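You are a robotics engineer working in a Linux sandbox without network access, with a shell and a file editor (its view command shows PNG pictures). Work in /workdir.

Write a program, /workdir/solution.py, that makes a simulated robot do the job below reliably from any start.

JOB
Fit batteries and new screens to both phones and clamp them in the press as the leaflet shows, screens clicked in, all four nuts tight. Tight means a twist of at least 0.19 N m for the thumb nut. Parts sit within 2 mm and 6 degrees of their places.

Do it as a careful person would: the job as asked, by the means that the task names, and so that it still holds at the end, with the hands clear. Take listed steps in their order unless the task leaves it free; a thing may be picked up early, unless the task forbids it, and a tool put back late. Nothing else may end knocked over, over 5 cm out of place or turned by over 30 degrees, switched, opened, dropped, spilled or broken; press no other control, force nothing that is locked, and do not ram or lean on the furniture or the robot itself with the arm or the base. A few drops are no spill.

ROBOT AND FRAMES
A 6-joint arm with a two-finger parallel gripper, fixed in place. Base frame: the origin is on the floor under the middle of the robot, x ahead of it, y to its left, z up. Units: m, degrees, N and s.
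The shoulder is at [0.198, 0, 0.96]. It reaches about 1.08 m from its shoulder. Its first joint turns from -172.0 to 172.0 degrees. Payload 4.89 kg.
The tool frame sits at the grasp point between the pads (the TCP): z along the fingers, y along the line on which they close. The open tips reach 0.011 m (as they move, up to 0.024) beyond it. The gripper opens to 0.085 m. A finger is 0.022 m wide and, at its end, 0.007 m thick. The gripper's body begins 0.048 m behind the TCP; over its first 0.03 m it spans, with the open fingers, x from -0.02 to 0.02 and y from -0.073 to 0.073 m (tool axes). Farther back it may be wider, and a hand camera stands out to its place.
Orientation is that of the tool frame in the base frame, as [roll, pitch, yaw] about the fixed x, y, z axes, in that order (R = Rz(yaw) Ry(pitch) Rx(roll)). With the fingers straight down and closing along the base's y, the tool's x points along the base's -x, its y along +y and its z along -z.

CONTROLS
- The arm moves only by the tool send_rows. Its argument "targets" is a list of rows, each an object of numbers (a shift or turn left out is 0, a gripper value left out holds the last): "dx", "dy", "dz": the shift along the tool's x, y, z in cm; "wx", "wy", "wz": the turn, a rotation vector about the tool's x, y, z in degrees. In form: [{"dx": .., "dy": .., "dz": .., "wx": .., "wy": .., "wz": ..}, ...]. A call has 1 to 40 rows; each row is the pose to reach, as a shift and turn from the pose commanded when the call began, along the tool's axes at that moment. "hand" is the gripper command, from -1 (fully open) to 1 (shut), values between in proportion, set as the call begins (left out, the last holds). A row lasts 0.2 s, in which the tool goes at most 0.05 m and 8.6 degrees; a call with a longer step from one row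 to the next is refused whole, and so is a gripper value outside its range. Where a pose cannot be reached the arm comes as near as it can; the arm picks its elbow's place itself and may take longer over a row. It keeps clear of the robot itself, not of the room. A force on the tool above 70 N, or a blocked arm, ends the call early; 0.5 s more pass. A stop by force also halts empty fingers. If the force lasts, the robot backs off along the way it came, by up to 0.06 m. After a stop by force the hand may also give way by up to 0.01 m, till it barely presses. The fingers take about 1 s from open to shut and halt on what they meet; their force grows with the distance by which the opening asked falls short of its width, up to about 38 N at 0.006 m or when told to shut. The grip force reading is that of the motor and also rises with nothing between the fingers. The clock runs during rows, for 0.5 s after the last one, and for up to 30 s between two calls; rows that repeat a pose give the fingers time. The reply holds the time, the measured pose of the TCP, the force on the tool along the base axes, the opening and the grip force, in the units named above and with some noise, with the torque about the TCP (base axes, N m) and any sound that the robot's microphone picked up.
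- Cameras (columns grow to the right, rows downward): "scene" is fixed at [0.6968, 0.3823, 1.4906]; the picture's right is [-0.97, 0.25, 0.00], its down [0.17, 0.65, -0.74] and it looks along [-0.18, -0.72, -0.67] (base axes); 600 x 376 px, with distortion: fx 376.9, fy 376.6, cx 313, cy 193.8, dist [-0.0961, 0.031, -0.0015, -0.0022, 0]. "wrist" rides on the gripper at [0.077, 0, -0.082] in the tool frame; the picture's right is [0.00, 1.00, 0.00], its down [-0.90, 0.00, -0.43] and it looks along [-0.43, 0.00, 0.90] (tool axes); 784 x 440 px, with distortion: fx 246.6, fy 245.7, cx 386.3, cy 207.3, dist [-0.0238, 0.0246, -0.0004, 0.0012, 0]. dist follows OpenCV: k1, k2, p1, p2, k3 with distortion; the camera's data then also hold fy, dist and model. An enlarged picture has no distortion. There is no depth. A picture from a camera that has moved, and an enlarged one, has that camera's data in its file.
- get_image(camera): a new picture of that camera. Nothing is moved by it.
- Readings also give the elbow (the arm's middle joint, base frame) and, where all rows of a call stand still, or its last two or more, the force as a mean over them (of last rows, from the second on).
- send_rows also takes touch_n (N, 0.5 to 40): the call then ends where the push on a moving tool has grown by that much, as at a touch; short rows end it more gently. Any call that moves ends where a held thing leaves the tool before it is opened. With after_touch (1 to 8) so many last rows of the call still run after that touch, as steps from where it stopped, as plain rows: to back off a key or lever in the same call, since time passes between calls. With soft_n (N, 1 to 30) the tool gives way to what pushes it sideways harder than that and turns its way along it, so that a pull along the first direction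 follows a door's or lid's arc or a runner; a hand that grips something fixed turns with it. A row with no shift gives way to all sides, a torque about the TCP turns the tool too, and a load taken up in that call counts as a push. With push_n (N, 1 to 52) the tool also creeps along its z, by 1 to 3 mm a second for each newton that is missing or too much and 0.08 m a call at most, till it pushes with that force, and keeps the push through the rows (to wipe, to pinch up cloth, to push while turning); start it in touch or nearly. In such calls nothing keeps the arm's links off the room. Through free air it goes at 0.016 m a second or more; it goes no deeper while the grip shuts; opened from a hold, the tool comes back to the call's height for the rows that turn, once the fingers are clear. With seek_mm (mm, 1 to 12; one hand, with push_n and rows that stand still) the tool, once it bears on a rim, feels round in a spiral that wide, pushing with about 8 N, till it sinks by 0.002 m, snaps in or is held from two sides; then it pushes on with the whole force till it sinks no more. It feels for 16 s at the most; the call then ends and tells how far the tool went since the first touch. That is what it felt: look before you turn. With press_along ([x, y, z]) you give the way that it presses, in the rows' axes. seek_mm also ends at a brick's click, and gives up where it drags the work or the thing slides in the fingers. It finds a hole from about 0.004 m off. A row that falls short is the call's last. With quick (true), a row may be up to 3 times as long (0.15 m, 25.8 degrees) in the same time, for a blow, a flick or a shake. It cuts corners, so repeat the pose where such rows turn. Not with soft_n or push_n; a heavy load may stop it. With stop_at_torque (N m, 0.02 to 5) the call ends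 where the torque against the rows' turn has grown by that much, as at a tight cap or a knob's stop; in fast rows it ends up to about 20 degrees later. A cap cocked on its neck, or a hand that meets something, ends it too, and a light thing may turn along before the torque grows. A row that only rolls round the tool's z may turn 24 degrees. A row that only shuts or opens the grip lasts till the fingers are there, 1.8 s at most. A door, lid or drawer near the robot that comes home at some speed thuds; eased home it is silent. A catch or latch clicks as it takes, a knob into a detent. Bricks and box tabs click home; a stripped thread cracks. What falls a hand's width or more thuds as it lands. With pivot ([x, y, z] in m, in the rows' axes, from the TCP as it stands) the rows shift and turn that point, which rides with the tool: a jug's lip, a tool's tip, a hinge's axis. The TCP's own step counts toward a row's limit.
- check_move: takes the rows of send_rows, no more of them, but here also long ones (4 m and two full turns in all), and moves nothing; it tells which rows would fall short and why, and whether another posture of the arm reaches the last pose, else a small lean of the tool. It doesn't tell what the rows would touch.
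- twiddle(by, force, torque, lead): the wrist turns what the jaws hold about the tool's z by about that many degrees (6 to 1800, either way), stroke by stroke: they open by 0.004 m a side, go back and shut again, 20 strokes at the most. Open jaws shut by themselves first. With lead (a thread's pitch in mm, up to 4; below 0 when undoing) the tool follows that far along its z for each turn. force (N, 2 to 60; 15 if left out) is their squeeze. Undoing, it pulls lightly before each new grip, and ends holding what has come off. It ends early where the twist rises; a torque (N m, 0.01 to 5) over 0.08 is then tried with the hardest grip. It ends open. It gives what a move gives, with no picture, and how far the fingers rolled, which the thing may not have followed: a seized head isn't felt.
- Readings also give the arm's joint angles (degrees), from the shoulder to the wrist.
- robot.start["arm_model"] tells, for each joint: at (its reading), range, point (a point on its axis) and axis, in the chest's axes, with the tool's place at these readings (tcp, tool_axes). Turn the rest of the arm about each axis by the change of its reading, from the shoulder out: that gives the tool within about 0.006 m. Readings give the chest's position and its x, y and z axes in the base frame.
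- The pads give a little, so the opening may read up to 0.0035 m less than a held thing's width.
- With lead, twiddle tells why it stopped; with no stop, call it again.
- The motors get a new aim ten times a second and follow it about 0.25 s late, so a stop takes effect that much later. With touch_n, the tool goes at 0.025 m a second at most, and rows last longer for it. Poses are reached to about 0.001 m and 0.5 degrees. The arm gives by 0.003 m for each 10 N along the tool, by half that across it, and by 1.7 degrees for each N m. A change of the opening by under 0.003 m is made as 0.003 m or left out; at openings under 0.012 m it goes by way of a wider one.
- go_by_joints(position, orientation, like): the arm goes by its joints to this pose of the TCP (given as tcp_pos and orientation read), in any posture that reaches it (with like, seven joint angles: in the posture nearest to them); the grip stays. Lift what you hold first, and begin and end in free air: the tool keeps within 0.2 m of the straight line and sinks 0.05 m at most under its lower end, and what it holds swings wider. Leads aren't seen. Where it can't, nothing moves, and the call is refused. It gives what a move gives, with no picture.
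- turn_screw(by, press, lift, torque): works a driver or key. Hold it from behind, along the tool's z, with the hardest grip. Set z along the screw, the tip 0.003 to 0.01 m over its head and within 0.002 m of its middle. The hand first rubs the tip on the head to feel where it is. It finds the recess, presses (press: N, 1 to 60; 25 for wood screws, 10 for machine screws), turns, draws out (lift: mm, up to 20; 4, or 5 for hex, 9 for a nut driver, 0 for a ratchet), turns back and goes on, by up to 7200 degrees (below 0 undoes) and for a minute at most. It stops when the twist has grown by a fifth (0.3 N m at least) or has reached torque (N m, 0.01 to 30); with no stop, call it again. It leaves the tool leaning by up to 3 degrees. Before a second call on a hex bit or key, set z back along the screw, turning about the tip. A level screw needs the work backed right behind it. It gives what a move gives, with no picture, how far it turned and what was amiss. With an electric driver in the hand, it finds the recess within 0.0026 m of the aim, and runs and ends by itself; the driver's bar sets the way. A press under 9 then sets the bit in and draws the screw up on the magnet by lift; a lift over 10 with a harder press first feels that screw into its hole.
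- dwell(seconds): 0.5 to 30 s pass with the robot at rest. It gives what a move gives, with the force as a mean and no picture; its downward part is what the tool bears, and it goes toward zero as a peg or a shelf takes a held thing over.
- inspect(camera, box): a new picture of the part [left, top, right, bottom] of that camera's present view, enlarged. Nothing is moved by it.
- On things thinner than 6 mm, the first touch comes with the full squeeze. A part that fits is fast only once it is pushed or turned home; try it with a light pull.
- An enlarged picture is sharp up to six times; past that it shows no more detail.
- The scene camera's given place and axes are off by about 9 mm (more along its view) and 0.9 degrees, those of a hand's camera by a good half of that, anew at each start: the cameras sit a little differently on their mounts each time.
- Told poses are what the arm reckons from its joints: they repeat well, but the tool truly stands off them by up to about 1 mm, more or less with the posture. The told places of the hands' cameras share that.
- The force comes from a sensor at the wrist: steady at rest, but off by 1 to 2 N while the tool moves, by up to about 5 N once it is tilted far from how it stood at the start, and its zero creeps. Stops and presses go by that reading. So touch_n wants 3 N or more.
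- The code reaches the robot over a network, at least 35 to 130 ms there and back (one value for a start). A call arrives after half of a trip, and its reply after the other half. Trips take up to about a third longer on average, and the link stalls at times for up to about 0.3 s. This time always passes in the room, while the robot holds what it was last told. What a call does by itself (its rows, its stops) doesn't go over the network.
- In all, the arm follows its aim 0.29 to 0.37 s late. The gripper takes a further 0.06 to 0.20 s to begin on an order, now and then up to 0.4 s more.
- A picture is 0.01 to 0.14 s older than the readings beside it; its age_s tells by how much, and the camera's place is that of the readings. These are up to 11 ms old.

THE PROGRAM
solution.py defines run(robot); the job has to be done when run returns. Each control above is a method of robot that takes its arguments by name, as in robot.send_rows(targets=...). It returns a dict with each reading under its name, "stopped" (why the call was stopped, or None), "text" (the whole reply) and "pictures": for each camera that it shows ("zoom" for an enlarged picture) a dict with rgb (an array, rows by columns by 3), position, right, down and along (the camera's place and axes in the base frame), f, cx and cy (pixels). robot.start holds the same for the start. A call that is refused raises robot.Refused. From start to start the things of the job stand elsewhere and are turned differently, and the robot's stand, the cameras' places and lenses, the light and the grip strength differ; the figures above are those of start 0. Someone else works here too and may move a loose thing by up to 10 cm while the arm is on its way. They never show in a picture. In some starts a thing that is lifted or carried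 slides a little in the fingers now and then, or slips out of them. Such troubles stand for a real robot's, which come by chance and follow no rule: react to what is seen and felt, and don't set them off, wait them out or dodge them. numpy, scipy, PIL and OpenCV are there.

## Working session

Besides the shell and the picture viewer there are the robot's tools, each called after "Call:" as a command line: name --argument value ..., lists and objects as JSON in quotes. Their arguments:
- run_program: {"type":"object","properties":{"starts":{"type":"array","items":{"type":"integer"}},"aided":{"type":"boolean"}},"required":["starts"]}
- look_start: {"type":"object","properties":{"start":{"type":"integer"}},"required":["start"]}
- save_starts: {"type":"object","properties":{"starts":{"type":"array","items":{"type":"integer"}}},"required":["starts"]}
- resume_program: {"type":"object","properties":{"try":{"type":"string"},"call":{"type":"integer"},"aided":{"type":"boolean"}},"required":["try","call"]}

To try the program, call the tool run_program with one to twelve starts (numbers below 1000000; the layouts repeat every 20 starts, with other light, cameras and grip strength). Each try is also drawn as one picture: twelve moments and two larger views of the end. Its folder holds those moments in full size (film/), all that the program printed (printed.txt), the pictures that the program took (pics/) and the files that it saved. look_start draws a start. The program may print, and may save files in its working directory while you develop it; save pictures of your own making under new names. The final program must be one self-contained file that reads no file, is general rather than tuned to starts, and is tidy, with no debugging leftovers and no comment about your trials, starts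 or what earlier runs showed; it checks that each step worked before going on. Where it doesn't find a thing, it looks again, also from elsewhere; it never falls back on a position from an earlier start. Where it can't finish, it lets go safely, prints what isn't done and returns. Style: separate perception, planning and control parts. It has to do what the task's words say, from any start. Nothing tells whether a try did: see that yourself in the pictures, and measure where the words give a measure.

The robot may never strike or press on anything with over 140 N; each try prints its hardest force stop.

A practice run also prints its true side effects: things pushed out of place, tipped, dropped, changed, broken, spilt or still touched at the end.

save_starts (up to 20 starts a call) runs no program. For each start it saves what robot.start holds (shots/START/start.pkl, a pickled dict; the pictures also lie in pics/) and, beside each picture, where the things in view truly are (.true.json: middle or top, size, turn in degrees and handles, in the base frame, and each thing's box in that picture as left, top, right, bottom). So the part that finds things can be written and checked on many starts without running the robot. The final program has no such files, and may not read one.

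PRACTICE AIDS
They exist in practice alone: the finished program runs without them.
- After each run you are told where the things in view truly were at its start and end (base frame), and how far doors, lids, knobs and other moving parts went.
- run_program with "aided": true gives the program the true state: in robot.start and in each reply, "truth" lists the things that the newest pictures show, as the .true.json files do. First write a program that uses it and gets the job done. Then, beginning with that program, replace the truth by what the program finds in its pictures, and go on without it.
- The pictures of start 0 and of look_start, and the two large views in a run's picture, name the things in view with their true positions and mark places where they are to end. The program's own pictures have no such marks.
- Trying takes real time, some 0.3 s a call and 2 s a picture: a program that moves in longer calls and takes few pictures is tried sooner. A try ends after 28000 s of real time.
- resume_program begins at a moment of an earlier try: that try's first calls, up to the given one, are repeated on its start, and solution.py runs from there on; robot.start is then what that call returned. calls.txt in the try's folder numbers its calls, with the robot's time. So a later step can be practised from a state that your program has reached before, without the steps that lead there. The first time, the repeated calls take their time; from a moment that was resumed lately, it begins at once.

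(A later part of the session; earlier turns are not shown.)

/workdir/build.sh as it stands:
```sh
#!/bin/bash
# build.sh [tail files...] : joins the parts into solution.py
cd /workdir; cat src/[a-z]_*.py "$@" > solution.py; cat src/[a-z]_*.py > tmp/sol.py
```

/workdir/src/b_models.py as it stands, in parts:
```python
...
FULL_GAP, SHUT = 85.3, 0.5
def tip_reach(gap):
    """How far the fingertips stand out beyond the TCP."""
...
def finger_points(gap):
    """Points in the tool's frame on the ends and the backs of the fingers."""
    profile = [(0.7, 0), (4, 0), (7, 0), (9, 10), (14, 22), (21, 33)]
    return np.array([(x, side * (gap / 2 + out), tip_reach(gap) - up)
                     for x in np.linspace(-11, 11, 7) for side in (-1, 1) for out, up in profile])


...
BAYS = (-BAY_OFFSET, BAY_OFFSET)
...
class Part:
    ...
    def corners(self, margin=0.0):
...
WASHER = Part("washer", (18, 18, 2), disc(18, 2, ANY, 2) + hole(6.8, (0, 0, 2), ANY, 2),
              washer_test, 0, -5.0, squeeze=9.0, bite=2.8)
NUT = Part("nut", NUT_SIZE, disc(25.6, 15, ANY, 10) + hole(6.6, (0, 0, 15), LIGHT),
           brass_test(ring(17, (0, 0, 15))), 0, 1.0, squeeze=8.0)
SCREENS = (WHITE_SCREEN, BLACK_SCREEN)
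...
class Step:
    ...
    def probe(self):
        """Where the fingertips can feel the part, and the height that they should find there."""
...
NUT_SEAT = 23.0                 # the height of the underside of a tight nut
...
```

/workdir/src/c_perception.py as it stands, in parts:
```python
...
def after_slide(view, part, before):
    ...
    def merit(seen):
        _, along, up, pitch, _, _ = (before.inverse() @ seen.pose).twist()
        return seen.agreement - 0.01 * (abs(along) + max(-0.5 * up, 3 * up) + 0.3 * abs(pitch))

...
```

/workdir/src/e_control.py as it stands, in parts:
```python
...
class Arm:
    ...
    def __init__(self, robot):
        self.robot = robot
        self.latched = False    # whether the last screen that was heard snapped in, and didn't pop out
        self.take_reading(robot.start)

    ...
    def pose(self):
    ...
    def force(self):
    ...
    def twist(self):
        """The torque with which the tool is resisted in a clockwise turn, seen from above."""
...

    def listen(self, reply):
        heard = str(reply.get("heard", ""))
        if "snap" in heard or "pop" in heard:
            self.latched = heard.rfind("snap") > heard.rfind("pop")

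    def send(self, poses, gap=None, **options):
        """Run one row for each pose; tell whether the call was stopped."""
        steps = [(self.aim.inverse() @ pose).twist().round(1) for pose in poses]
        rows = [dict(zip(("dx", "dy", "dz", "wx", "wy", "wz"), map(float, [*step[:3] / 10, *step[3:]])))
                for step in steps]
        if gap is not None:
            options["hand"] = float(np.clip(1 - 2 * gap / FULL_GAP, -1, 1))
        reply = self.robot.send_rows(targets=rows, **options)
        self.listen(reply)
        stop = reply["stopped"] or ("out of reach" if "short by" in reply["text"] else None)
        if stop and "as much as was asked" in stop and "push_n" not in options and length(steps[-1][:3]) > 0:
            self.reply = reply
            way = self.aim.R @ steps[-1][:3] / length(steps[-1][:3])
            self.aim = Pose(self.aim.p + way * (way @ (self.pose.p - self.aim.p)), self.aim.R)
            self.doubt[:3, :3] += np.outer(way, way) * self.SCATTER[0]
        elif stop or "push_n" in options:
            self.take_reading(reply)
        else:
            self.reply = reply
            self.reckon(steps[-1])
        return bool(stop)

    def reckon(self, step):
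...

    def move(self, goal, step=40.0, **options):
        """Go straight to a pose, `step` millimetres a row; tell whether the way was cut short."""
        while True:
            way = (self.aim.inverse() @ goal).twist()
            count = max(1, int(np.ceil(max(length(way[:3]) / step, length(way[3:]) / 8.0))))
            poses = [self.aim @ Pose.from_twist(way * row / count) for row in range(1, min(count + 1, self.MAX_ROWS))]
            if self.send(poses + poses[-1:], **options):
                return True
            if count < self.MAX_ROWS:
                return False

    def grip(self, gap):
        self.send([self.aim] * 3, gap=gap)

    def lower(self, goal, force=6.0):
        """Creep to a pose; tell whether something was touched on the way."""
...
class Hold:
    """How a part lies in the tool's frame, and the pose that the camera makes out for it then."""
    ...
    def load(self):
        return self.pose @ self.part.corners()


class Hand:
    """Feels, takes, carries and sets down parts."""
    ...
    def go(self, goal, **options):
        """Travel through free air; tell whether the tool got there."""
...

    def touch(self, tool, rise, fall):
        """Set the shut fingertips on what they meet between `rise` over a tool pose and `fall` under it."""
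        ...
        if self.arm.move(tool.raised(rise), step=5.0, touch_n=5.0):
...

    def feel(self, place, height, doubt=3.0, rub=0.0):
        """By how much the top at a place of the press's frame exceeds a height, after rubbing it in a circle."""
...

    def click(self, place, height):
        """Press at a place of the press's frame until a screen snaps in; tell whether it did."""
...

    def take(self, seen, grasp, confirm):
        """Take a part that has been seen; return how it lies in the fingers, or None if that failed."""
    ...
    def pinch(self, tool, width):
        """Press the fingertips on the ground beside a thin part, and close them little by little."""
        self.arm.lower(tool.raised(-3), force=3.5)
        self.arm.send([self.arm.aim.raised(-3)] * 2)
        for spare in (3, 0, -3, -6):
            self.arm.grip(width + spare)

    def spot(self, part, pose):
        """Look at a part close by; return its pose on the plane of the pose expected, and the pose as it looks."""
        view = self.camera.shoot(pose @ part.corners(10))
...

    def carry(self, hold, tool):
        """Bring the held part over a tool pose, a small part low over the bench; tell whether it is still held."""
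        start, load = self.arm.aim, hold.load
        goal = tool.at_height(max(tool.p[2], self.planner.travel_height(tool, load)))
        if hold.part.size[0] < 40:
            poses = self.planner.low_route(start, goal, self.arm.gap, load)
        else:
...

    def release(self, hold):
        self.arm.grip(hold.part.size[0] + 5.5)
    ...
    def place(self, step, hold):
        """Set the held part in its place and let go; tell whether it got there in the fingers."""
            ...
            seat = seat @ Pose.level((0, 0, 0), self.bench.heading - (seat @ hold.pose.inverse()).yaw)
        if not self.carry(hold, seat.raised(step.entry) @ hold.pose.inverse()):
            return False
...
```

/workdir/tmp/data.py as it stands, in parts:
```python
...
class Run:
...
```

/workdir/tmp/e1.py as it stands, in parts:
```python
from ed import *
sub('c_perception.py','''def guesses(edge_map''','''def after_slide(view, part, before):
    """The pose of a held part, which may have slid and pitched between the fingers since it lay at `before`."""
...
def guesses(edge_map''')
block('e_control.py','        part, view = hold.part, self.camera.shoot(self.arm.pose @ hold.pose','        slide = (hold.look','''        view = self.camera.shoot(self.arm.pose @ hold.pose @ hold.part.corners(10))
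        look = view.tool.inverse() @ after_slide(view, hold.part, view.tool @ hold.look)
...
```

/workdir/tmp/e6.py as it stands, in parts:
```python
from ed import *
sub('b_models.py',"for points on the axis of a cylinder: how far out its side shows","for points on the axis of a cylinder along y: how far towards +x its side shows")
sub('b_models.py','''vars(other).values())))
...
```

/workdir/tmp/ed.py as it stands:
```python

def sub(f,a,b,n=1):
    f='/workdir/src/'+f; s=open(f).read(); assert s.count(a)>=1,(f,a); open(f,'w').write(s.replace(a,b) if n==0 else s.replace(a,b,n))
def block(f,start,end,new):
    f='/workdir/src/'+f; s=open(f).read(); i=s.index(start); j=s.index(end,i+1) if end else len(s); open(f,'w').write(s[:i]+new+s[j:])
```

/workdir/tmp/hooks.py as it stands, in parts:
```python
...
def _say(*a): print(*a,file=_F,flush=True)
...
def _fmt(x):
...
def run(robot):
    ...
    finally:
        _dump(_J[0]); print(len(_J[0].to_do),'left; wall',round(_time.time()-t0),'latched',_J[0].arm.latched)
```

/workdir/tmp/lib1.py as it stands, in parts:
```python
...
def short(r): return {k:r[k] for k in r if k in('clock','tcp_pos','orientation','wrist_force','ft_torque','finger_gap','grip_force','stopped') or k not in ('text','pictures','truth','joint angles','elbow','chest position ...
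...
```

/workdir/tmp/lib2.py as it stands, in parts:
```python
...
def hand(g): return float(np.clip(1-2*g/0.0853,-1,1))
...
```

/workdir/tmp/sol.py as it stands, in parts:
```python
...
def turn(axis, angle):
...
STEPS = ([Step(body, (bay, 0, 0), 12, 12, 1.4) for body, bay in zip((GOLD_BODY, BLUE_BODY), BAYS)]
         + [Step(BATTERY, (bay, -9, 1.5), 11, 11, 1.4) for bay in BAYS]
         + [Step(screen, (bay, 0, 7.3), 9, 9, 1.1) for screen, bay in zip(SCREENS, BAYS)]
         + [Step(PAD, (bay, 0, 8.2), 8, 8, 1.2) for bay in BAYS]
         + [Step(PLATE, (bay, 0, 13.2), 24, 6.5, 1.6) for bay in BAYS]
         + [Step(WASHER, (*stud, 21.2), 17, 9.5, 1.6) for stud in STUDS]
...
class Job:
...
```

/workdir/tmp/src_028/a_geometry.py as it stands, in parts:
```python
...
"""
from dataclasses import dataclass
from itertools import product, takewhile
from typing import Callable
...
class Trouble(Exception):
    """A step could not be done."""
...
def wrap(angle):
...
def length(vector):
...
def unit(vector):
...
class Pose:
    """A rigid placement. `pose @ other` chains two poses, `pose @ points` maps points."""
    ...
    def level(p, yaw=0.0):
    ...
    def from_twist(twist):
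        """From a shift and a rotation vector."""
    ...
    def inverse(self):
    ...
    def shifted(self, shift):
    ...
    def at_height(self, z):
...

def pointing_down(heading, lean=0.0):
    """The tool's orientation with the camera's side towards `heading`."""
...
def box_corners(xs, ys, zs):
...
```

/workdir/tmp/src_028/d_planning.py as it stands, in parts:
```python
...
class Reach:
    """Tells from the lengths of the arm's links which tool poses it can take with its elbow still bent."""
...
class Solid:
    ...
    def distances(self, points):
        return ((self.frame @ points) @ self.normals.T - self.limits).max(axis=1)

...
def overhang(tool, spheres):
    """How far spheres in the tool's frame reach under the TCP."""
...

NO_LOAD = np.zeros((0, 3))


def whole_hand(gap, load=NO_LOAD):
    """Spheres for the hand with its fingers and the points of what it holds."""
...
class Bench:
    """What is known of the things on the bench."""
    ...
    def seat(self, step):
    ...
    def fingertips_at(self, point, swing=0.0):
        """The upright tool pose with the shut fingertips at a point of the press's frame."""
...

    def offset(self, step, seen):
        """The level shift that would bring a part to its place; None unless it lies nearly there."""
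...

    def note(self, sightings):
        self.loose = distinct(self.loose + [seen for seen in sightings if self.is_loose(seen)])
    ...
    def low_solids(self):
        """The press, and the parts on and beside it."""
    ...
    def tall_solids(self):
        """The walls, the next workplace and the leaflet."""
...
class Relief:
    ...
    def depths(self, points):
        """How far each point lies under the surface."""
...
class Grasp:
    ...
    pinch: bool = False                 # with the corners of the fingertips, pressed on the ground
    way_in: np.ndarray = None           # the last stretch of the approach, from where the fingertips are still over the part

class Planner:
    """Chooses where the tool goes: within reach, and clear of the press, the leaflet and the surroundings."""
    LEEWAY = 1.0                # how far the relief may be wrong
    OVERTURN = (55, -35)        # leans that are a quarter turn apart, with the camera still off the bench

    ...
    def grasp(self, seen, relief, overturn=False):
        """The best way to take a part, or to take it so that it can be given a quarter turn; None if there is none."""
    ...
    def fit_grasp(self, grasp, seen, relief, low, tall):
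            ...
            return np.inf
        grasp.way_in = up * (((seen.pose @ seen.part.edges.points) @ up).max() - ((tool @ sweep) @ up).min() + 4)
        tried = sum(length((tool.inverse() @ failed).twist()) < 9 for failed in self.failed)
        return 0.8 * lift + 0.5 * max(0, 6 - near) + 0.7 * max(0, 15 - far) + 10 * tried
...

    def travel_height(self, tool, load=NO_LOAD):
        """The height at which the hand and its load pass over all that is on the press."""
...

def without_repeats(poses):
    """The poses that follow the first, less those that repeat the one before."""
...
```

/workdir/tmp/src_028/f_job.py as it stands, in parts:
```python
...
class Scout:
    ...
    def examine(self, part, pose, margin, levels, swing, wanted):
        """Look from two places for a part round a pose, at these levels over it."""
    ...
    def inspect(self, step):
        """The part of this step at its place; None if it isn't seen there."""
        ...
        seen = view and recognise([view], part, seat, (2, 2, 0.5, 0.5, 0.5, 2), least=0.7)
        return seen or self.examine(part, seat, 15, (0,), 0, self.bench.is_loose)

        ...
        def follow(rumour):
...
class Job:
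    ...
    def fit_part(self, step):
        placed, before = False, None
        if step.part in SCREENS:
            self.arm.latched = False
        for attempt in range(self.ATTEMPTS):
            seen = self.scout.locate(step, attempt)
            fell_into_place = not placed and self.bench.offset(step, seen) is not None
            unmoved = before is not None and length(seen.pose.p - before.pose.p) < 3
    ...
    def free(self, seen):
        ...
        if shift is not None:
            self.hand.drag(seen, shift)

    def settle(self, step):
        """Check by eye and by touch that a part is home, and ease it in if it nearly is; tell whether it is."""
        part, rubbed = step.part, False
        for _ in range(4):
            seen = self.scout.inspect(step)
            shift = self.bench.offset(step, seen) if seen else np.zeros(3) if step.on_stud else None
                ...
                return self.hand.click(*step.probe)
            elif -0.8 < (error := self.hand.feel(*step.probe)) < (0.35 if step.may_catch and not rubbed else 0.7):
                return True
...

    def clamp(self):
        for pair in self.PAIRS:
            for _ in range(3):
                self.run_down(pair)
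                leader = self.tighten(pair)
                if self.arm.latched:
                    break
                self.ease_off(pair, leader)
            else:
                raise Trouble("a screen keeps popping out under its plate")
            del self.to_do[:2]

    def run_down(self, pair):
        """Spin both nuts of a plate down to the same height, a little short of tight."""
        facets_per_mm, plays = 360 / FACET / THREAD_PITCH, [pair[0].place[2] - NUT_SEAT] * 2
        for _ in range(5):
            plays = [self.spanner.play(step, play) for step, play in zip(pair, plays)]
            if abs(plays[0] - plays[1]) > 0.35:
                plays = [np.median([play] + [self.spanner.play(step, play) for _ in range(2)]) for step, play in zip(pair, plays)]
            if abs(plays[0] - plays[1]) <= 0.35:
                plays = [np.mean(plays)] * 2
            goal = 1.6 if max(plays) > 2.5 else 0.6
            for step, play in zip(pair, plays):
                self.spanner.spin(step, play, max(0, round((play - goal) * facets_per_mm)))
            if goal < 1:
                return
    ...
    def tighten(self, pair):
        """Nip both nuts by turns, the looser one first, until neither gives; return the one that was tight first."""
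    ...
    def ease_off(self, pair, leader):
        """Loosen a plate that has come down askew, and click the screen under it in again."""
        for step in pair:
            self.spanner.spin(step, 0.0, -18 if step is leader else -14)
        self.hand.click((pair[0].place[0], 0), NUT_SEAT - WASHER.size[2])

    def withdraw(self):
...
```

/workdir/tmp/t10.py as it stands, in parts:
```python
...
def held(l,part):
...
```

View /workdir/tmp/a.png

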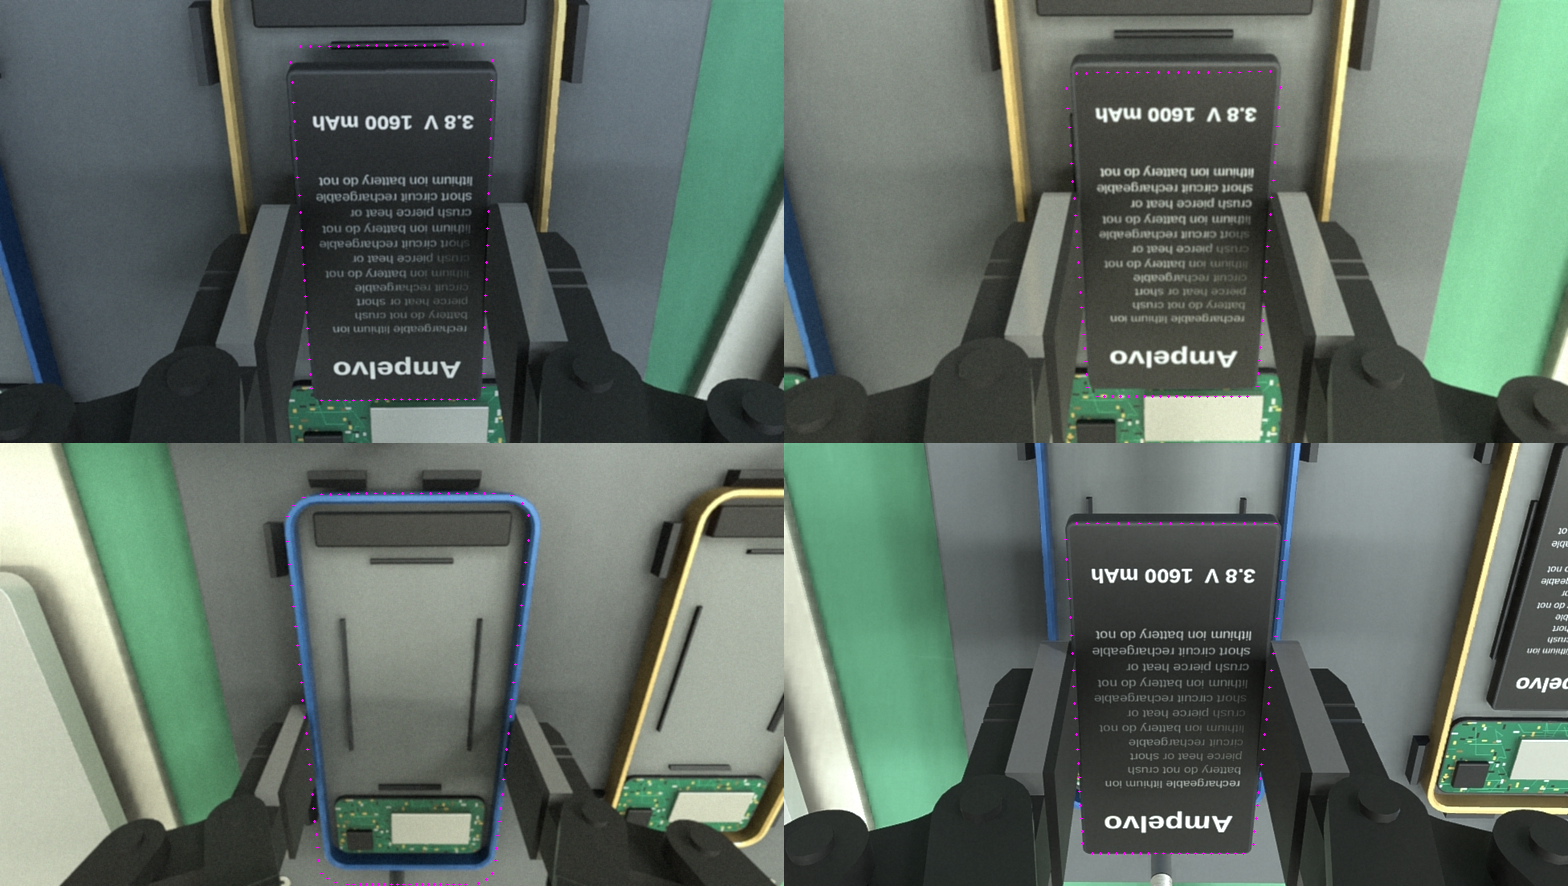

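```bash
cd /workdir && cat > tmp/e2.py <<'EOF'
from ed import *
sub('c_perception.py','0.3 * abs(pitch))','0.7 * abs(pitch))')
sub('a_geometry.py','from dataclasses import dataclass\n','import re\nfrom dataclasses import dataclass\n')
sub('a_geometry.py','''def pointing_down(''','''def between(start, goal, step, angle):
    """Poses on the straight way to a goal, at most `step` and `angle` apart."""
    way = (start.inverse() @ goal).twist()
    count = max(1, int(np.ceil(max(length(way[:3]) / step, length(way[3:]) / angle))))
    return [start @ Pose.from_twist(way * k / count) for k in range(1, count + 1)]


def pointing_down(''')
sub('b_models.py','[(0.7, 0), (4, 0), (7, 0), (9, 10), (14, 22), (21, 33)]','[(0.7, 0), (4, 0), (7, 0), (9.5, 6), (11.5, 12), (16, 22), (22, 33)]')

# planning
block('d_planning.py','    def offset(self, step, seen):','    def note(self','''    def miss(self, step, seen):
        """How a part lies against its place; None unless it is so near that it need not be lifted again."""
        miss, limit = self.seat(step).inverse() @ seen.pose, 6 if step.on_stud else 24
        aligned = miss.tilt < min(limit + 4, 16) and (abs(miss.yaw) < limit or not step.part.symmetry)
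        return miss if seen.part is step.part and aligned and length(miss.p[:2]) < limit and abs(miss.p[2]) < 10 else None

''')
sub('d_planning.py','''        grasp.way_in = up * (((seen.pose @ seen.part.edges.points) @ up).max() - ((tool @ sweep) @ up).min() + 4)
''','''        over_part = ((seen.pose @ seen.part.edges.points) @ up).max() - ((tool @ sweep) @ up).min()
        grasp.way_in = up * (max(over_part, relief.depths(tool @ (sweep * (1.4, 1.3, 1))).max()) + 4)
''')
sub('d_planning.py','from where the fingertips are still over the part','from where the fingers can touch nothing')
block('d_planning.py','    def travel_height(self','def without_repeats','''    def travel_height(self, tool):
        """The height at which the hand passes over all that is on the press."""
        nuts_on = any(step.part is NUT for step in self.bench.done)
        return self.bench.press.p[2] + (56 if nuts_on else 44) + overhang(tool, whole_hand(SHUT))

    def route(self, start, goal):
        """Poses that lead from start to goal, over the press and round the front of the leaflet."""
        bench, height = self.bench, max(self.travel_height(pose) for pose in (start, goal))

        def way_out(pose):
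            poses = [pose.at_height(max(pose.p[2], height))]
            if bench.leaflet is not None:
                depth = (bench.leaflet.inverse() @ pose.p)[1] + 70 - 0.55 * (poses[0].p[2] - height)
                if depth > 0:
                    poses.append(poses[0].shifted(-depth * bench.leaflet.R[:, 1]))
            return poses

        if length((goal.p - start.p)[:2]) < 6 and length((start.inverse() @ goal).twist()[3:]) < 6:
            return [goal]
        out, back = way_out(start), way_out(goal)[::-1]
        if abs(wrap(start.yaw - bench.heading) - wrap(goal.yaw - bench.heading)) > 140:
            out.append(Pose((out[-1].p + back[0].p) / 2, pointing_down(bench.heading)))
        return without_repeats([start] + out + back + [goal])

    def low_route(self, start, goal, spheres):
        """Closely spaced poses that bring a load over a goal, at heights from which it would not fall far."""
        press = self.bench.press
        x, y, _ = press.inverse() @ goal.p
        gates = [Pose(press @ gate, goal.R) for gate in ((-150, y, 0), (150, y, 0), (x, -140, 0))]
        ways = [self.route(start, goal)] + [self.route(start, gate) + [goal] for gate in gates]
        poses, _ = min((self.skim([start] + way, spheres) for way in ways), key=lambda result: np.sum(result[1] + 6))
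        return between(start, poses[0], 12, 8) + poses[2::2] + poses[-1:]

    def skim(self, corners, spheres):
        """Poses along a way, each just high enough for the spheres; and how far each had to be lifted over something."""
        flat = without_repeats([corners[0].raised(1)] + [corner.at_height(corners[0].p[2]) for corner in corners])
        poses = flat[:1] + [pose for a, b in zip(flat, flat[1:]) for pose in between(a, b, 10, 3.5)]
        poses = [pose.at_height(self.bench.press.p[2] + self.SKIM + overhang(pose, spheres)) for pose in poses]
        solids, lifts = self.bench.low_solids() + self.bench.tall_solids(), np.zeros(len(poses))
        centres, blocked = np.array([pose @ spheres[:, :3] for pose in poses]), np.arange(len(poses))
        while len(blocked) and lifts.max() < 40:
            raised = centres[blocked] + (0, 0, lifts.max())
            blocked = blocked[np.min([solid.distances(raised) - spheres[:, 3] for solid in solids], axis=(0, 2)) < 6]
            lifts[blocked] += 4
        apart = abs(np.subtract.outer(*[np.arange(len(poses))] * 2))
        lifts = (lifts - 8 * np.maximum(apart - 2, 0)).max(axis=1)
        return [pose.raised(lift) for pose, lift in zip(poses, lifts)], lifts


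''')
sub('d_planning.py','''self.normals.T - self.limits).max(axis=1)''','''self.normals.T - self.limits).max(axis=-1)''')
sub('d_planning.py','''    OVERTURN = (55''','''    SKIM = 16.0                 # how high over the press's face a load clears any loose part
    OVERTURN = (55''')
sub('d_planning.py','''NO_LOAD = np.zeros((0, 3))


def whole_hand(gap, load=NO_LOAD):''','''def whole_hand(gap, load=np.zeros((0, 3))):''')

# control
sub('e_control.py','''        self.latched = False    # whether the last screen that was heard snapped in, and didn't pop out
''','''        self.sounds = []        # each snap and pop of a screen, with the place of the tool
''')
block('e_control.py','    def listen(self, reply):','    def send(self','')
sub('e_control.py','''        self.listen(reply)
''','')
sub('e_control.py','''            self.reckon(steps[-1])
''','''            self.reckon(steps[-1])
        self.sounds += [(sound, self.pose.p) for sound in re.findall("snap|pop", str(reply.get("heard", "")))]
''')
block('e_control.py','    def move(self, goal','    def grip(self','''    def follow(self, poses, **options):
        """Pass through any number of poses and come to rest; tell whether the way was cut short."""
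        calls = [poses[first:first + self.MAX_ROWS - 1] for first in range(0, len(poses), self.MAX_ROWS - 1)]
        return any(self.send(rows + rows[-1:], **options) for rows in calls)

    def move(self, goal, step=40.0, **options):
        """Go straight to a pose, `step` millimetres a row; tell whether the way was cut short."""
        return self.follow(between(self.aim, goal, step, 8.0), **options)

''')
sub('e_control.py','''        return self.pose @ self.part.corners()
''','''        """Points all over the part's faces."""
        xs, ys = (np.linspace(-size / 2, size / 2, int(size / 12) + 2) for size in self.part.size[:2])
        return self.pose @ box_corners(xs, ys, (0, self.part.size[2]))
''')
block('e_control.py','    def touch(self, tool','    def feel(self','''    def touch(self, tool, rise, fall, gap=SHUT):
        """Set the fingertips on what they meet between `rise` over a tool pose and `fall` under it."""
        self.go(tool.at_height(max(tool.p[2] + rise, self.planner.travel_height(tool))), gap=gap)
        if self.arm.move(tool.raised(rise), step=5.0, touch_n=5.0):
            self.arm.move(self.arm.aim.raised(3))
        return self.arm.lower(tool.raised(-fall), force=3.5)

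''')
block('e_control.py','    def click(self','    def take(self','''    def is_latched(self, bay):
        """Whether the last thing heard of the screen in a bay was that it snapped in."""
        heard = [sound for sound, place in self.arm.sounds if (self.bench.press.inverse() @ place)[0] * bay > 0]
        return heard[-1:] == ["snap"]

    def click(self, bay, height):
        """Press on what lies in a bay, up to this height, until its screen snaps in; tell whether it did."""
        tool = self.bench.fingertips_at((bay, 0, height))
        if not self.is_latched(bay) and self.touch(tool, 5, 4):
            for _ in range(12):
                if self.is_latched(bay) or self.arm.force[2] > 50:
                    break
                self.arm.send([self.arm.aim.raised(-2)] * 3)
            self.arm.move(tool.raised(15), step=8.0)
        return self.is_latched(bay)

    def drag(self, seen, goal):
        """Slide and turn a slab under the fingertips, till it lies over a goal. They press behind its middle."""
        pose, (width, extent, height), gap = seen.pose, seen.part.size, 14.0
        behind = unit((pose.inverse() @ goal.at_height(pose.p[2]).p) * (-1, -1, 0)) * (width / 2 - 16, extent / 6, 0)
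        tool = Pose(pose @ (behind + (0, 0, height)) + (0, 0, tip_reach(gap)), pointing_down(pose.yaw + 270))
        if abs(wrap(tool.yaw - self.bench.heading)) > 90:
            tool = tool @ Pose.level((0, 0, 0), 180)
        if self.touch(tool, 9, 5, gap):
            self.arm.send([self.arm.aim.raised(-1.5)] * 2)
            end = Pose.level(goal.p, goal.yaw) @ Pose.level(pose.p, pose.yaw).inverse() @ self.arm.aim
            end = end.at_height(self.arm.aim.p[2])
            step = np.clip(length(end.p - self.arm.aim.p) / 3, 0.5, 4.5)
            self.arm.follow(between(self.arm.aim, end, step, 2.0), push_n=6.0, touch_n=18.0)
        self.arm.move(self.arm.aim.raised(15))

''')
block('e_control.py','''        self.arm.lower(tool.raised(-3), force=3.5)''','    def spot(self','''        self.arm.lower(tool.raised(-3), force=3.5)
        if self.arm.pose.p[2] < tool.p[2] + 3:
            self.arm.send([self.arm.aim.raised(-3)] * 2)
            for spare in (3, 0, -3, -6):
                self.arm.grip(width + spare)

''')
block('e_control.py','    def carry(self','    def release(self','''    def carry(self, hold, tool):
        """Bring the held part over a tool pose; tell whether it is still held."""
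        poses = self.planner.low_route(self.arm.aim, tool, whole_hand(self.arm.gap, hold.load))
        return not self.arm.follow(poses) and self.arm.holds

''')
sub('e_control.py','if not self.carry(hold, seat.raised(step.entry) @ hold.pose.inverse()):','if not self.carry(hold, seat @ hold.pose.inverse()):')

# job
sub('f_job.py','return seen or self.examine(part, seat, 15,','return seen or self.examine(part, seat, 25,')
sub('f_job.py','''        if step.part in SCREENS:
            self.arm.latched = False
''','')
sub('f_job.py','self.bench.offset(step, seen) is not None','self.bench.miss(step, seen) is not None')
sub('f_job.py','self.hand.drag(seen, shift)\n\n    def settle','self.hand.drag(seen, seen.pose.shifted(shift))\n\n    def settle')
block('f_job.py','        for _ in range(4):\n            seen = self.scout.inspect','            elif -0.8 <','''        for _ in range(5):
            seen = self.scout.inspect(step)
            miss = self.bench.miss(step, seen) if seen else Pose() if step.on_stud else None
            if miss is None:
                return False
            if not step.on_stud and (length(miss.p[:2]) > step.tolerance or abs(miss.yaw) > 2.5):
                self.hand.drag(seen, self.bench.seat(step))
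            elif part in SCREENS:
                return self.hand.click(step.place[0], step.probe[1])
''')
block('f_job.py','    def clamp(self):','    def run_down','''    def clamp(self):
        for bay, pair in zip(BAYS, self.PAIRS):
            for _ in range(3):
                self.hand.click(bay, NUT_SEAT - WASHER.size[2])
                self.run_down(pair)
                leader = self.tighten(pair)
                if self.hand.is_latched(bay):
                    break
                self.ease_off(pair, leader)
            else:
                raise Trouble("a screen keeps popping out under its plate")
            del self.to_do[:2]

''')
sub('f_job.py','''askew, and click the screen under it in again."""''','''askew."""''')
sub('f_job.py','''        self.hand.click((pair[0].place[0], 0), NUT_SEAT - WASHER.size[2])
''','')
EOF
cp -r src tmp/src_029; cd tmp && python e2.py && cd .. && ./build.sh && python -c "import solution" && sed -i "s/_J\[0\].arm.latched/[_J[0].hand.is_latched(b) for b in BAYS]/" tmp/hooks.py && cat > tmp/t12.py <<'EOF'
from data import *
import matplotlib; matplotlib.use('Agg')
EOF
python -c "import matplotlib" ; grep -n "drag" runs/025_start20/trace.txt runs/027*/trace.txt | head -20
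```

```text
runs/027_start22/trace.txt:365:> drag white screen #221 [ -7.2 -12.   -0. ]
runs/027_start22/trace.txt:372:< drag white screen: None (10s)
runs/027_start22/trace.txt:440:> drag white screen #269 [ -8.7 -11.   -0. ]
runs/027_start22/trace.txt:447:< drag white screen: None (11s)
runs/027_start22/trace.txt:514:> drag white screen #316 [-10.   -9.8  -0. ]
runs/027_start22/trace.txt:521:< drag white screen: None (11s)
runs/027_start25/trace.txt:505:> drag pad #301 [-1.2  0.9  0. ]
runs/027_start25/trace.txt:512:< drag pad: None (9s)
runs/027_start25/trace.txt:705:> drag plate #422 [-10.4  -9.3  -0. ]
runs/027_start25/trace.txt:712:< drag plate: None (9s)Traceback (most recent call last):
  File "<string>", line 1, in <module>
    import matplotlib
ModuleNotFoundError: No module named 'matplotlib'
```

```bash
cd /workdir && cat > tmp/e3.py <<'EOF'
from ed import *
sub('d_planning.py','flat = without_repeats([corners[0].raised(1)] + [corner.at_height(corners[0].p[2]) for corner in corners])','flat = corners[:1] + without_repeats([corner.at_height(corners[0].p[2]) for corner in corners])')
EOF
cd tmp && python e3.py && cd .. && ./build.sh && cat > tmp/t12.py <<'EOF'
from data import *
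R=Run('runs/027_start21'); b=Bench(R.press); b.leaflet=Pose(*R.x['leaflet']); P=Planner(Reach(R.x['start']),None,b)
im=np.zeros((560,1100,3),np.uint8)
def px(p): q=b.press.inverse()@p; return (int(q[0]+550),int(280-q[1]))
for s in b.low_solids(): cv2.polylines(im,[cv2.convexHull(np.array([px(c) for c in s.corners]))],True,(90,90,90))
for k,(x,y,yaw) in [(0,(-300,-120,20)),(1,(-250,90,-15)),(3,(300,80,0)),(4,(330,-140,10)),(7,(20,-170,80)),(8,(-330,0,0)),(9,(200,30,0)),(10,(-200,100,0)),(11,(300,-100,0)),(13,(-400,-100,30)),(14,(400,230,0)),(17,(-400,240,0)),(15,(0,-200,0))]:
    st=STEPS[k]; b.done=STEPS[:k]; part=st.part
    pose=b.press@Pose.level((x,y,11),yaw); tool=pose@Pose((0,0,part.tips+tip_reach(part.size[0])),pointing_down(270)); h=Hold(part,tool.inverse()@pose,None)
    t=time.process_time(); goal=b.seat(st)@h.pose.inverse(); way=P.low_route(tool,goal,whole_hand(part.size[0],h.load)); t=time.process_time()-t
    zs=[round(((p@h.pose).p-b.press.p)[2]) for p in way]
    steps=[(a.inverse()@c).twist() for a,c in zip([tool]+way,way)]
    print(st,f'{t:.2f}s',len(way),'maxstep',round(max(length(s[:3]) for s in steps)),round(max(length(s[3:]) for s in steps),1),zs[-14:])
    for p,z in zip(way,zs): cv2.circle(im,px(p.p),3,(255-6*min(z-16,40) if z>15 else 255,255-6*min(max(z-16,0),40),255),-1)
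cv2.imwrite('tmp/a.png',im)
EOF
python tmp/t12.py
```

```text
gold phone body in the gold bay 0.22s 17 maxstep 20 2.0 [19, 19, 19, 19, 19, 19, 19, 19, 19, 19, 19, 19, 19, 19]
blue phone body in the blue bay 0.26s 19 maxstep 19 2.1 [19, 19, 19, 19, 19, 19, 19, 19, 19, 19, 19, 19, 19, 19]
battery in the blue bay 0.11s 15 maxstep 20 0.0 [19, 19, 19, 19, 19, 19, 19, 19, 19, 19, 19, 19, 19, 19]
white screen in the gold bay 0.25s 24 maxstep 20 0.9 [21, 21, 21, 21, 21, 21, 21, 21, 21, 21, 21, 21, 21, 21]
pad in the blue bay 0.24s 18 maxstep 25 7.0 [40, 40, 44, 44, 36, 20, 20, 20, 20, 20, 20, 20, 20, 20]
plate in the gold bay 0.35s 16 maxstep 21 0.0 [20, 20, 20, 20, 20, 20, 20, 20, 24, 32, 40, 40, 40, 40]
plate in the blue bay 0.34s 10 maxstep 21 0.0 [20, 20, 20, 20, 24, 32, 40, 40, 40, 40]
washer at the front in the gold bay 0.14s 16 maxstep 23 0.0 [21, 21, 21, 21, 21, 21, 21, 21, 21, 33, 37, 45, 45, 45]
washer at the back in the gold bay 0.17s 22 maxstep 23 0.0 [21, 21, 25, 33, 33, 33, 33, 33, 33, 33, 45, 45, 45, 45]
washer at the back in the blue bay 0.19s 26 maxstep 21 1.2 [21, 21, 21, 29, 33, 33, 33, 33, 33, 33, 37, 45, 45, 45]
nut at the front in the gold bay 0.24s 32 maxstep 23 0.0 [16, 16, 28, 28, 28, 28, 28, 28, 28, 32, 40, 40, 40, 40]
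nut at the back in the blue bay 0.37s 31 maxstep 26 0.0 [16, 16, 20, 36, 52, 52, 52, 52, 52, 52, 44, 40, 40, 40]
nut at the back in the gold bay 0.25s 17 maxstep 25 0.0 [20, 36, 52, 52, 52, 52, 52, 44, 28, 28, 40, 40, 40, 40]
```

View /workdir/tmp/a.png

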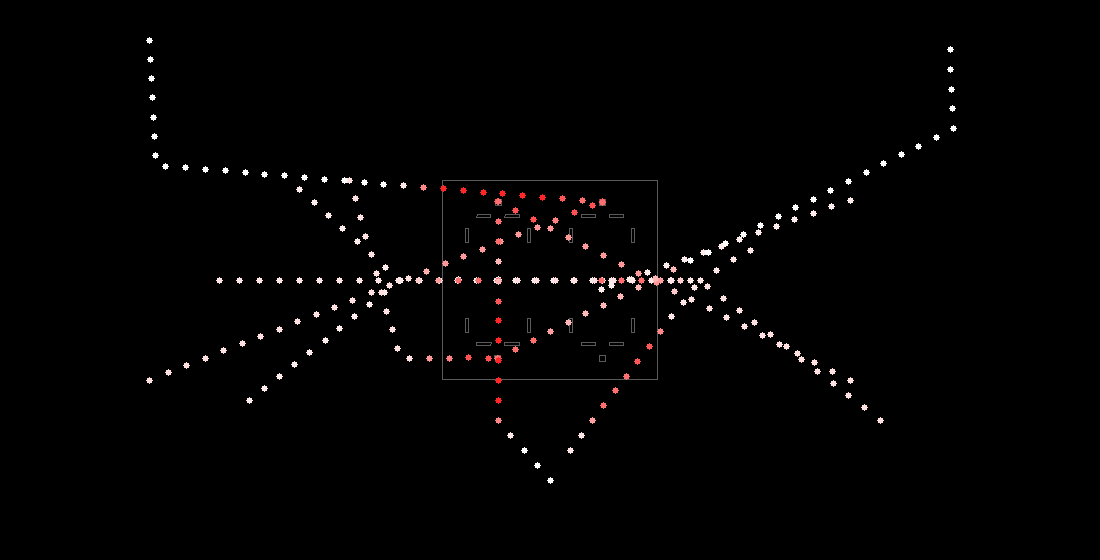

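```bash
cd /workdir && sed -i 's/axis=(0, 2)) < 6\]/axis=(0, 2)) < 10]/' src/d_planning.py && cat > tmp/inject.py <<'EOF'
import random as _rnd
_CH={'washer':0.6,'nut':0.7}; _DEF=0.25; _R=[None]; _DONE=set()
_carry=Hand.carry
def _carry2(self,hold,tool):
    if _R[0] is None: _R[0]=_rnd.Random(int(abs(self.bench.press.p[0])*1000)+_SEED)
    r=_R[0]; n=len(self.bench.done)
    if n in _DONE or r.random()>_CH.get(hold.part.name,_DEF):
        _DONE.add(n); return _carry(self,hold,tool)
    _DONE.add(n)
    poses = self.planner.low_route(self.arm.aim, tool, whole_hand(self.arm.gap, hold.load))
    k=r.randrange(len(poses))
    if k>2: self.arm.follow(poses[:k-2])
    self.arm.follow(poses[max(0,k-2):k+3],gap=hold.part.size[0]+7)
    self.arm.grip(hold.part.size[0]+7); self.arm.move(self.arm.aim.raised(3))
    _say('INJECT',hold.part.name,_fmt(self.arm.pose)); return False
Hand.carry=_carry2
_SEED=1
EOF
cat > tmp/misplace.py <<'EOF'
import random as _rnd
_R=[None]; _DONE=set()
_place=Hand.place
def _place2(self,step,hold):
    if _R[0] is None: _R[0]=_rnd.Random(int(abs(self.bench.press.p[0])*1000)+3)
    r=_R[0]
    if step in _DONE or step.on_stud: return _place(self,step,hold)
    _DONE.add(step)
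    off=Pose.level(r.uniform(3,14)*turn('z',r.uniform(0,360))[:,0],r.uniform(-9,9))
    _say('INJECT',step,off.twist())
    bad=Hold(hold.part,hold.pose@off.inverse(),hold.look); m=self.measure; self.measure=lambda h:h
    try: return _place(self,step,bad)
    finally: del self.measure
Hand.place=_place2
EOF
cat > tmp/stop.py <<'EOF'
_fit=Job.fit_part
def _fit2(self,step):
    if len(self.bench.done)>=_STOP: raise Trouble('enough')
    _fit(self,step)
Job.fit_part=_fit2
Job.ATTEMPTS=5
_STOP=8
EOF
./build.sh tmp/hooks.py tmp/misplace.py tmp/stop.py
```

```text
(no output)
```

Call:
run_program --starts '[20,23,26,29]' --aided true

```text
start 20: the program ran to its end; ended at 860 s after 608 calls; force stops 0; side effects: none; picture: runs/030_start20/film.png
truly, at the start (base frame, m): gold phone body middle [0.619, -0.244, 0.756], turned -133.0 degrees; slim battery middle [0.774, -0.284, 0.755], turned -133.0 degrees; silicone pad middle [0.74, -0.116, 0.755], turned -133.0 degrees; press plate middle [0.746, -0.365, 0.757], turned -133.0 degrees; washer middle [0.801, -0.226, 0.754], turned -133.0 degrees; washer middle [0.835, -0.19, 0.754], turned -133.0 degrees; blue phone body middle [0.32, -0.531, 0.756], turned -131.0 degrees; slim battery middle [0.375, -0.681, 0.755], turned -131.0 degrees; silicone pad middle [0.205, -0.664, 0.755], turned -131.0 degrees; press plate middle [0.453, -0.645, 0.757], turned -131.0 degrees; white screen middle [0.679, -0.18, 0.754], turned -133.0 degrees; thumb nut middle [0.912, -0.31, 0.752], turned 81.0 degrees; thumb nut middle [0.84, -0.059, 0.747], turned -150.0 degrees; black screen middle [0.263, -0.598, 0.754], turned -131.0 degrees; thumb nut middle [0.665, -0.599, 0.747], turned -140.0 degrees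; thumb nut middle [0.44, -0.521, 0.747], turned -152.0 degrees
truly, at the end (base frame, m): gold phone body middle [0.626, -0.424, 0.757], turned -135.0 degrees; silicone pad middle [0.625, -0.424, 0.765], turned -135.0 degrees; press plate middle [0.746, -0.365, 0.757], turned -133.0 degrees; washer middle [0.801, -0.226, 0.754], turned -133.0 degrees; washer middle [0.835, -0.19, 0.754], turned -133.0 degrees; blue phone body middle [0.552, -0.498, 0.757], turned -135.0 degrees; silicone pad middle [0.552, -0.497, 0.765], turned -135.0 degrees; press plate middle [0.453, -0.645, 0.757], turned -131.0 degrees; washer middle [0.321, -0.714, 0.754], turned -131.0 degrees; washer middle [0.288, -0.752, 0.754], turned -131.0 degrees; white screen middle [0.626, -0.425, 0.761], turned -134.0 degrees; thumb nut middle [0.912, -0.31, 0.752], turned 81.0 degrees; thumb nut middle [0.84, -0.059, 0.747], turned -150.0 degrees; black screen middle [0.552, -0.498, 0.761], turned -135.0 degrees; thumb nut middle [0.665, -0.599, 0.747], turned -140.0 degrees; thumb nut middle [0.44, -0.521, 0.747], turned -152.0 degrees
Stopped: enough. Still to do: fit the plate in the gold bay; fit the plate in the blue bay; fit the washer at the front in the gold bay; fit the washer at the back in the gold bay; fit the washer at the front in the blue bay; fit the washer at the back in the blue bay; fit the nut at the front in the gold bay; fit the nut at the back in the gold bay; fit the nut at the front in the blue bay; fit the nut at the back in the blue bay; tighten the nut at the front in the gold bay; tighten the nut at the back in the gold bay; tighten the nut at the front in the blue bay; tighten the nut at the back in the blue bay.
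14 left; wall 744 latched [True, True]

start 23: the program ran to its end; ended at 901 s after 591 calls; force stops 0; side effects: none; picture: runs/030_start23/film.png
truly, at the start (base frame, m): gold phone body middle [0.563, -0.031, 0.756], turned -139.0 degrees; slim battery middle [0.713, -0.086, 0.755], turned -139.0 degrees; silicone pad middle [0.696, 0.084, 0.755], turned -139.0 degrees; press plate middle [0.677, -0.163, 0.757], turned -139.0 degrees; washer middle [0.746, -0.032, 0.754], turned -139.0 degrees; washer middle [0.784, 0.001, 0.754], turned -139.0 degrees; blue phone body middle [0.291, -0.292, 0.756], turned -134.0 degrees; slim battery middle [0.338, -0.446, 0.755], turned -134.0 degrees; silicone pad middle [0.169, -0.42, 0.755], turned -134.0 degrees; press plate middle [0.417, -0.413, 0.757], turned -134.0 degrees; washer middle [0.282, -0.475, 0.754], turned -134.0 degrees; white screen middle [0.63, 0.027, 0.754], turned -139.0 degrees; thumb nut middle [0.798, 0.157, 0.747], turned 108.0 degrees; thumb nut middle [0.752, -0.139, 0.752], turned -140.0 degrees; black screen middle [0.23, -0.356, 0.754], turned -134.0 degrees; thumb nut middle [0.177, -0.544, 0.747], turned -167.0 degrees
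truly, at the end (base frame, m): gold phone body middle [0.555, -0.212, 0.757], turned -135.0 degrees; silicone pad middle [0.555, -0.212, 0.765], turned -135.0 degrees; press plate middle [0.677, -0.163, 0.757], turned -139.0 degrees; washer middle [0.746, -0.032, 0.754], turned -139.0 degrees; washer middle [0.784, 0.001, 0.754], turned -139.0 degrees; blue phone body middle [0.481, -0.285, 0.757], turned -135.0 degrees; silicone pad middle [0.481, -0.286, 0.765], turned -133.0 degrees; press plate middle [0.417, -0.413, 0.757], turned -134.0 degrees; washer middle [0.282, -0.475, 0.754], turned -134.0 degrees; washer middle [0.247, -0.511, 0.754], turned -134.0 degrees; white screen middle [0.555, -0.212, 0.761], turned -135.0 degrees; thumb nut middle [0.798, 0.157, 0.747], turned 108.0 degrees; thumb nut middle [0.752, -0.139, 0.752], turned -140.0 degrees; black screen middle [0.481, -0.285, 0.761], turned -134.0 degrees; thumb nut middle [0.177, -0.544, 0.747], turned -167.0 degrees; thumb nut middle [0.576, -0.374, 0.747], turned -13.0 degrees
Stopped: enough. Still to do: fit the plate in the gold bay; fit the plate in the blue bay; fit the washer at the front in the gold bay; fit the washer at the back in the gold bay; fit the washer at the front in the blue bay; fit the washer at the back in the blue bay; fit the nut at the front in the gold bay; fit the nut at the back in the gold bay; fit the nut at the front in the blue bay; fit the nut at the back in the blue bay; tighten the nut at the front in the gold bay; tighten the nut at the back in the gold bay; tighten the nut at the front in the blue bay; tighten the nut at the back in the blue bay.
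14 left; wall 774 latched [True, True]

start 26: the program ran to its end; ended at 723 s after 509 calls; force stops 0; side effects: none; picture: runs/030_start26/film.png
truly, at the start (base frame, m): gold phone body middle [0.586, -0.105, 0.756], turned -135.0 degrees; slim battery middle [0.739, -0.15, 0.755], turned -135.0 degrees; silicone pad middle [0.711, 0.018, 0.755], turned -135.0 degrees; press plate middle [0.708, -0.23, 0.757], turned -135.0 degrees; washer middle [0.768, -0.094, 0.754], turned -135.0 degrees; washer middle [0.804, -0.059, 0.754], turned -135.0 degrees; blue phone body middle [0.37, -0.337, 0.756], turned -137.0 degrees; slim battery middle [0.408, -0.493, 0.755], turned -137.0 degrees; silicone pad middle [0.241, -0.457, 0.755], turned -137.0 degrees; press plate middle [0.489, -0.466, 0.757], turned -137.0 degrees; washer middle [0.35, -0.519, 0.754], turned -137.0 degrees; washer middle [0.314, -0.553, 0.754], turned -137.0 degrees; white screen middle [0.648, -0.044, 0.754], turned -135.0 degrees; thumb nut middle [0.826, -0.178, 0.752], turned 81.0 degrees; thumb nut middle [0.848, 0.087, 0.747], turned 126.0 degrees; black screen middle [0.306, -0.397, 0.754], turned -137.0 degrees
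truly, at the end (base frame, m): gold phone body middle [0.589, -0.248, 0.757], turned -135.0 degrees; silicone pad middle [0.711, 0.018, 0.755], turned -135.0 degrees; press plate middle [0.708, -0.23, 0.757], turned -135.0 degrees; washer middle [0.768, -0.094, 0.754], turned -135.0 degrees; washer middle [0.804, -0.059, 0.754], turned -135.0 degrees; blue phone body middle [0.516, -0.322, 0.757], turned -135.0 degrees; silicone pad middle [0.241, -0.457, 0.755], turned -137.0 degrees; press plate middle [0.489, -0.466, 0.757], turned -137.0 degrees; washer middle [0.35, -0.519, 0.754], turned -137.0 degrees; washer middle [0.314, -0.553, 0.754], turned -137.0 degrees; white screen middle [0.589, -0.248, 0.761], turned -135.0 degrees; thumb nut middle [0.826, -0.178, 0.752], turned 81.0 degrees; thumb nut middle [0.848, 0.087, 0.747], turned 126.0 degrees; black screen middle [0.511, -0.314, 0.762], turned -135.0 degrees; thumb nut middle [0.447, -0.625, 0.752], turned 141.0 degrees; thumb nut middle [0.27, -0.606, 0.747], turned 137.0 degrees
Stopped: the black screen in the blue bay could not be fitted. Still to do: fit the black screen in the blue bay; fit the pad in the gold bay; fit the pad in the blue bay; fit the plate in the gold bay; fit the plate in the blue bay; fit the washer at the front in the gold bay; fit the washer at the back in the gold bay; fit the washer at the front in the blue bay; fit the washer at the back in the blue bay; fit the nut at the front in the gold bay; fit the nut at the back in the gold bay; fit the nut at the front in the blue bay; fit the nut at the back in the blue bay; tighten the nut at the front in the gold bay; tighten the nut at the back in the gold bay; tighten the nut at the front in the blue bay; tighten the nut at the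 back in the blue bay.
17 left; wall 680 latched [True, False]

start 29: the program ran to its end; ended at 800 s after 547 calls; force stops 0; side effects: none; picture: runs/030_start29/film.png
truly, at the start (base frame, m): gold phone body middle [0.597, -0.245, 0.756], turned -133.0 degrees; slim battery middle [0.753, -0.282, 0.755], turned -133.0 degrees; silicone pad middle [0.716, -0.116, 0.755], turned -133.0 degrees; press plate middle [0.726, -0.364, 0.757], turned -133.0 degrees; washer middle [0.779, -0.225, 0.754], turned -133.0 degrees; washer middle [0.813, -0.188, 0.754], turned -133.0 degrees; blue phone body middle [0.339, -0.444, 0.756], turned -134.0 degrees; slim battery middle [0.385, -0.598, 0.755], turned -134.0 degrees; silicone pad middle [0.216, -0.57, 0.755], turned -134.0 degrees; press plate middle [0.464, -0.566, 0.757], turned -134.0 degrees; washer middle [0.328, -0.626, 0.754], turned -134.0 degrees; washer middle [0.293, -0.662, 0.754], turned -134.0 degrees; white screen middle [0.657, -0.18, 0.754], turned -133.0 degrees; thumb nut middle [0.697, -0.503, 0.747], turned -168.0 degrees; thumb nut middle [0.81, -0.015, 0.747], turned 124.0 degrees; black screen middle [0.277, -0.507, 0.754], turned -134.0 degrees
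truly, at the end (base frame, m): gold phone body middle [0.59, -0.389, 0.757], turned -135.0 degrees; slim battery middle [0.583, -0.383, 0.757], turned -135.0 degrees; silicone pad middle [0.716, -0.116, 0.755], turned -133.0 degrees; press plate middle [0.726, -0.364, 0.757], turned -133.0 degrees; washer middle [0.779, -0.225, 0.754], turned -133.0 degrees; washer middle [0.813, -0.188, 0.754], turned -133.0 degrees; blue phone body middle [0.516, -0.462, 0.757], turned -135.0 degrees; slim battery middle [0.513, -0.454, 0.759], turned -141.0 degrees; silicone pad middle [0.216, -0.57, 0.755], turned -134.0 degrees; press plate middle [0.464, -0.566, 0.757], turned -134.0 degrees; washer middle [0.328, -0.626, 0.754], turned -134.0 degrees; washer middle [0.293, -0.662, 0.754], turned -134.0 degrees; white screen middle [0.657, -0.18, 0.754], turned -133.0 degrees; thumb nut middle [0.697, -0.503, 0.747], turned -168.0 degrees; thumb nut middle [0.81, -0.015, 0.747], turned 124.0 degrees; black screen middle [0.277, -0.507, 0.754], turned -134.0 degrees
Stopped: no battery was found. Still to do: fit the battery in the blue bay; fit the white screen in the gold bay; fit the black screen in the blue bay; fit the pad in the gold bay; fit the pad in the blue bay; fit the plate in the gold bay; fit the plate in the blue bay; fit the washer at the front in the gold bay; fit the washer at the back in the gold bay; fit the washer at the front in the blue bay; fit the washer at the back in the blue bay; fit the nut at the front in the gold bay; fit the nut at the back in the gold bay; fit the nut at the front in the blue bay; fit the nut at the back in the blue bay; tighten the nut at the front in the gold bay; tighten the nut at the back in the gold bay; tighten the nut at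 the front in the blue bay; tighten the nut at the back in the blue bay.
19 left; wall 702 latched [False, False]
```

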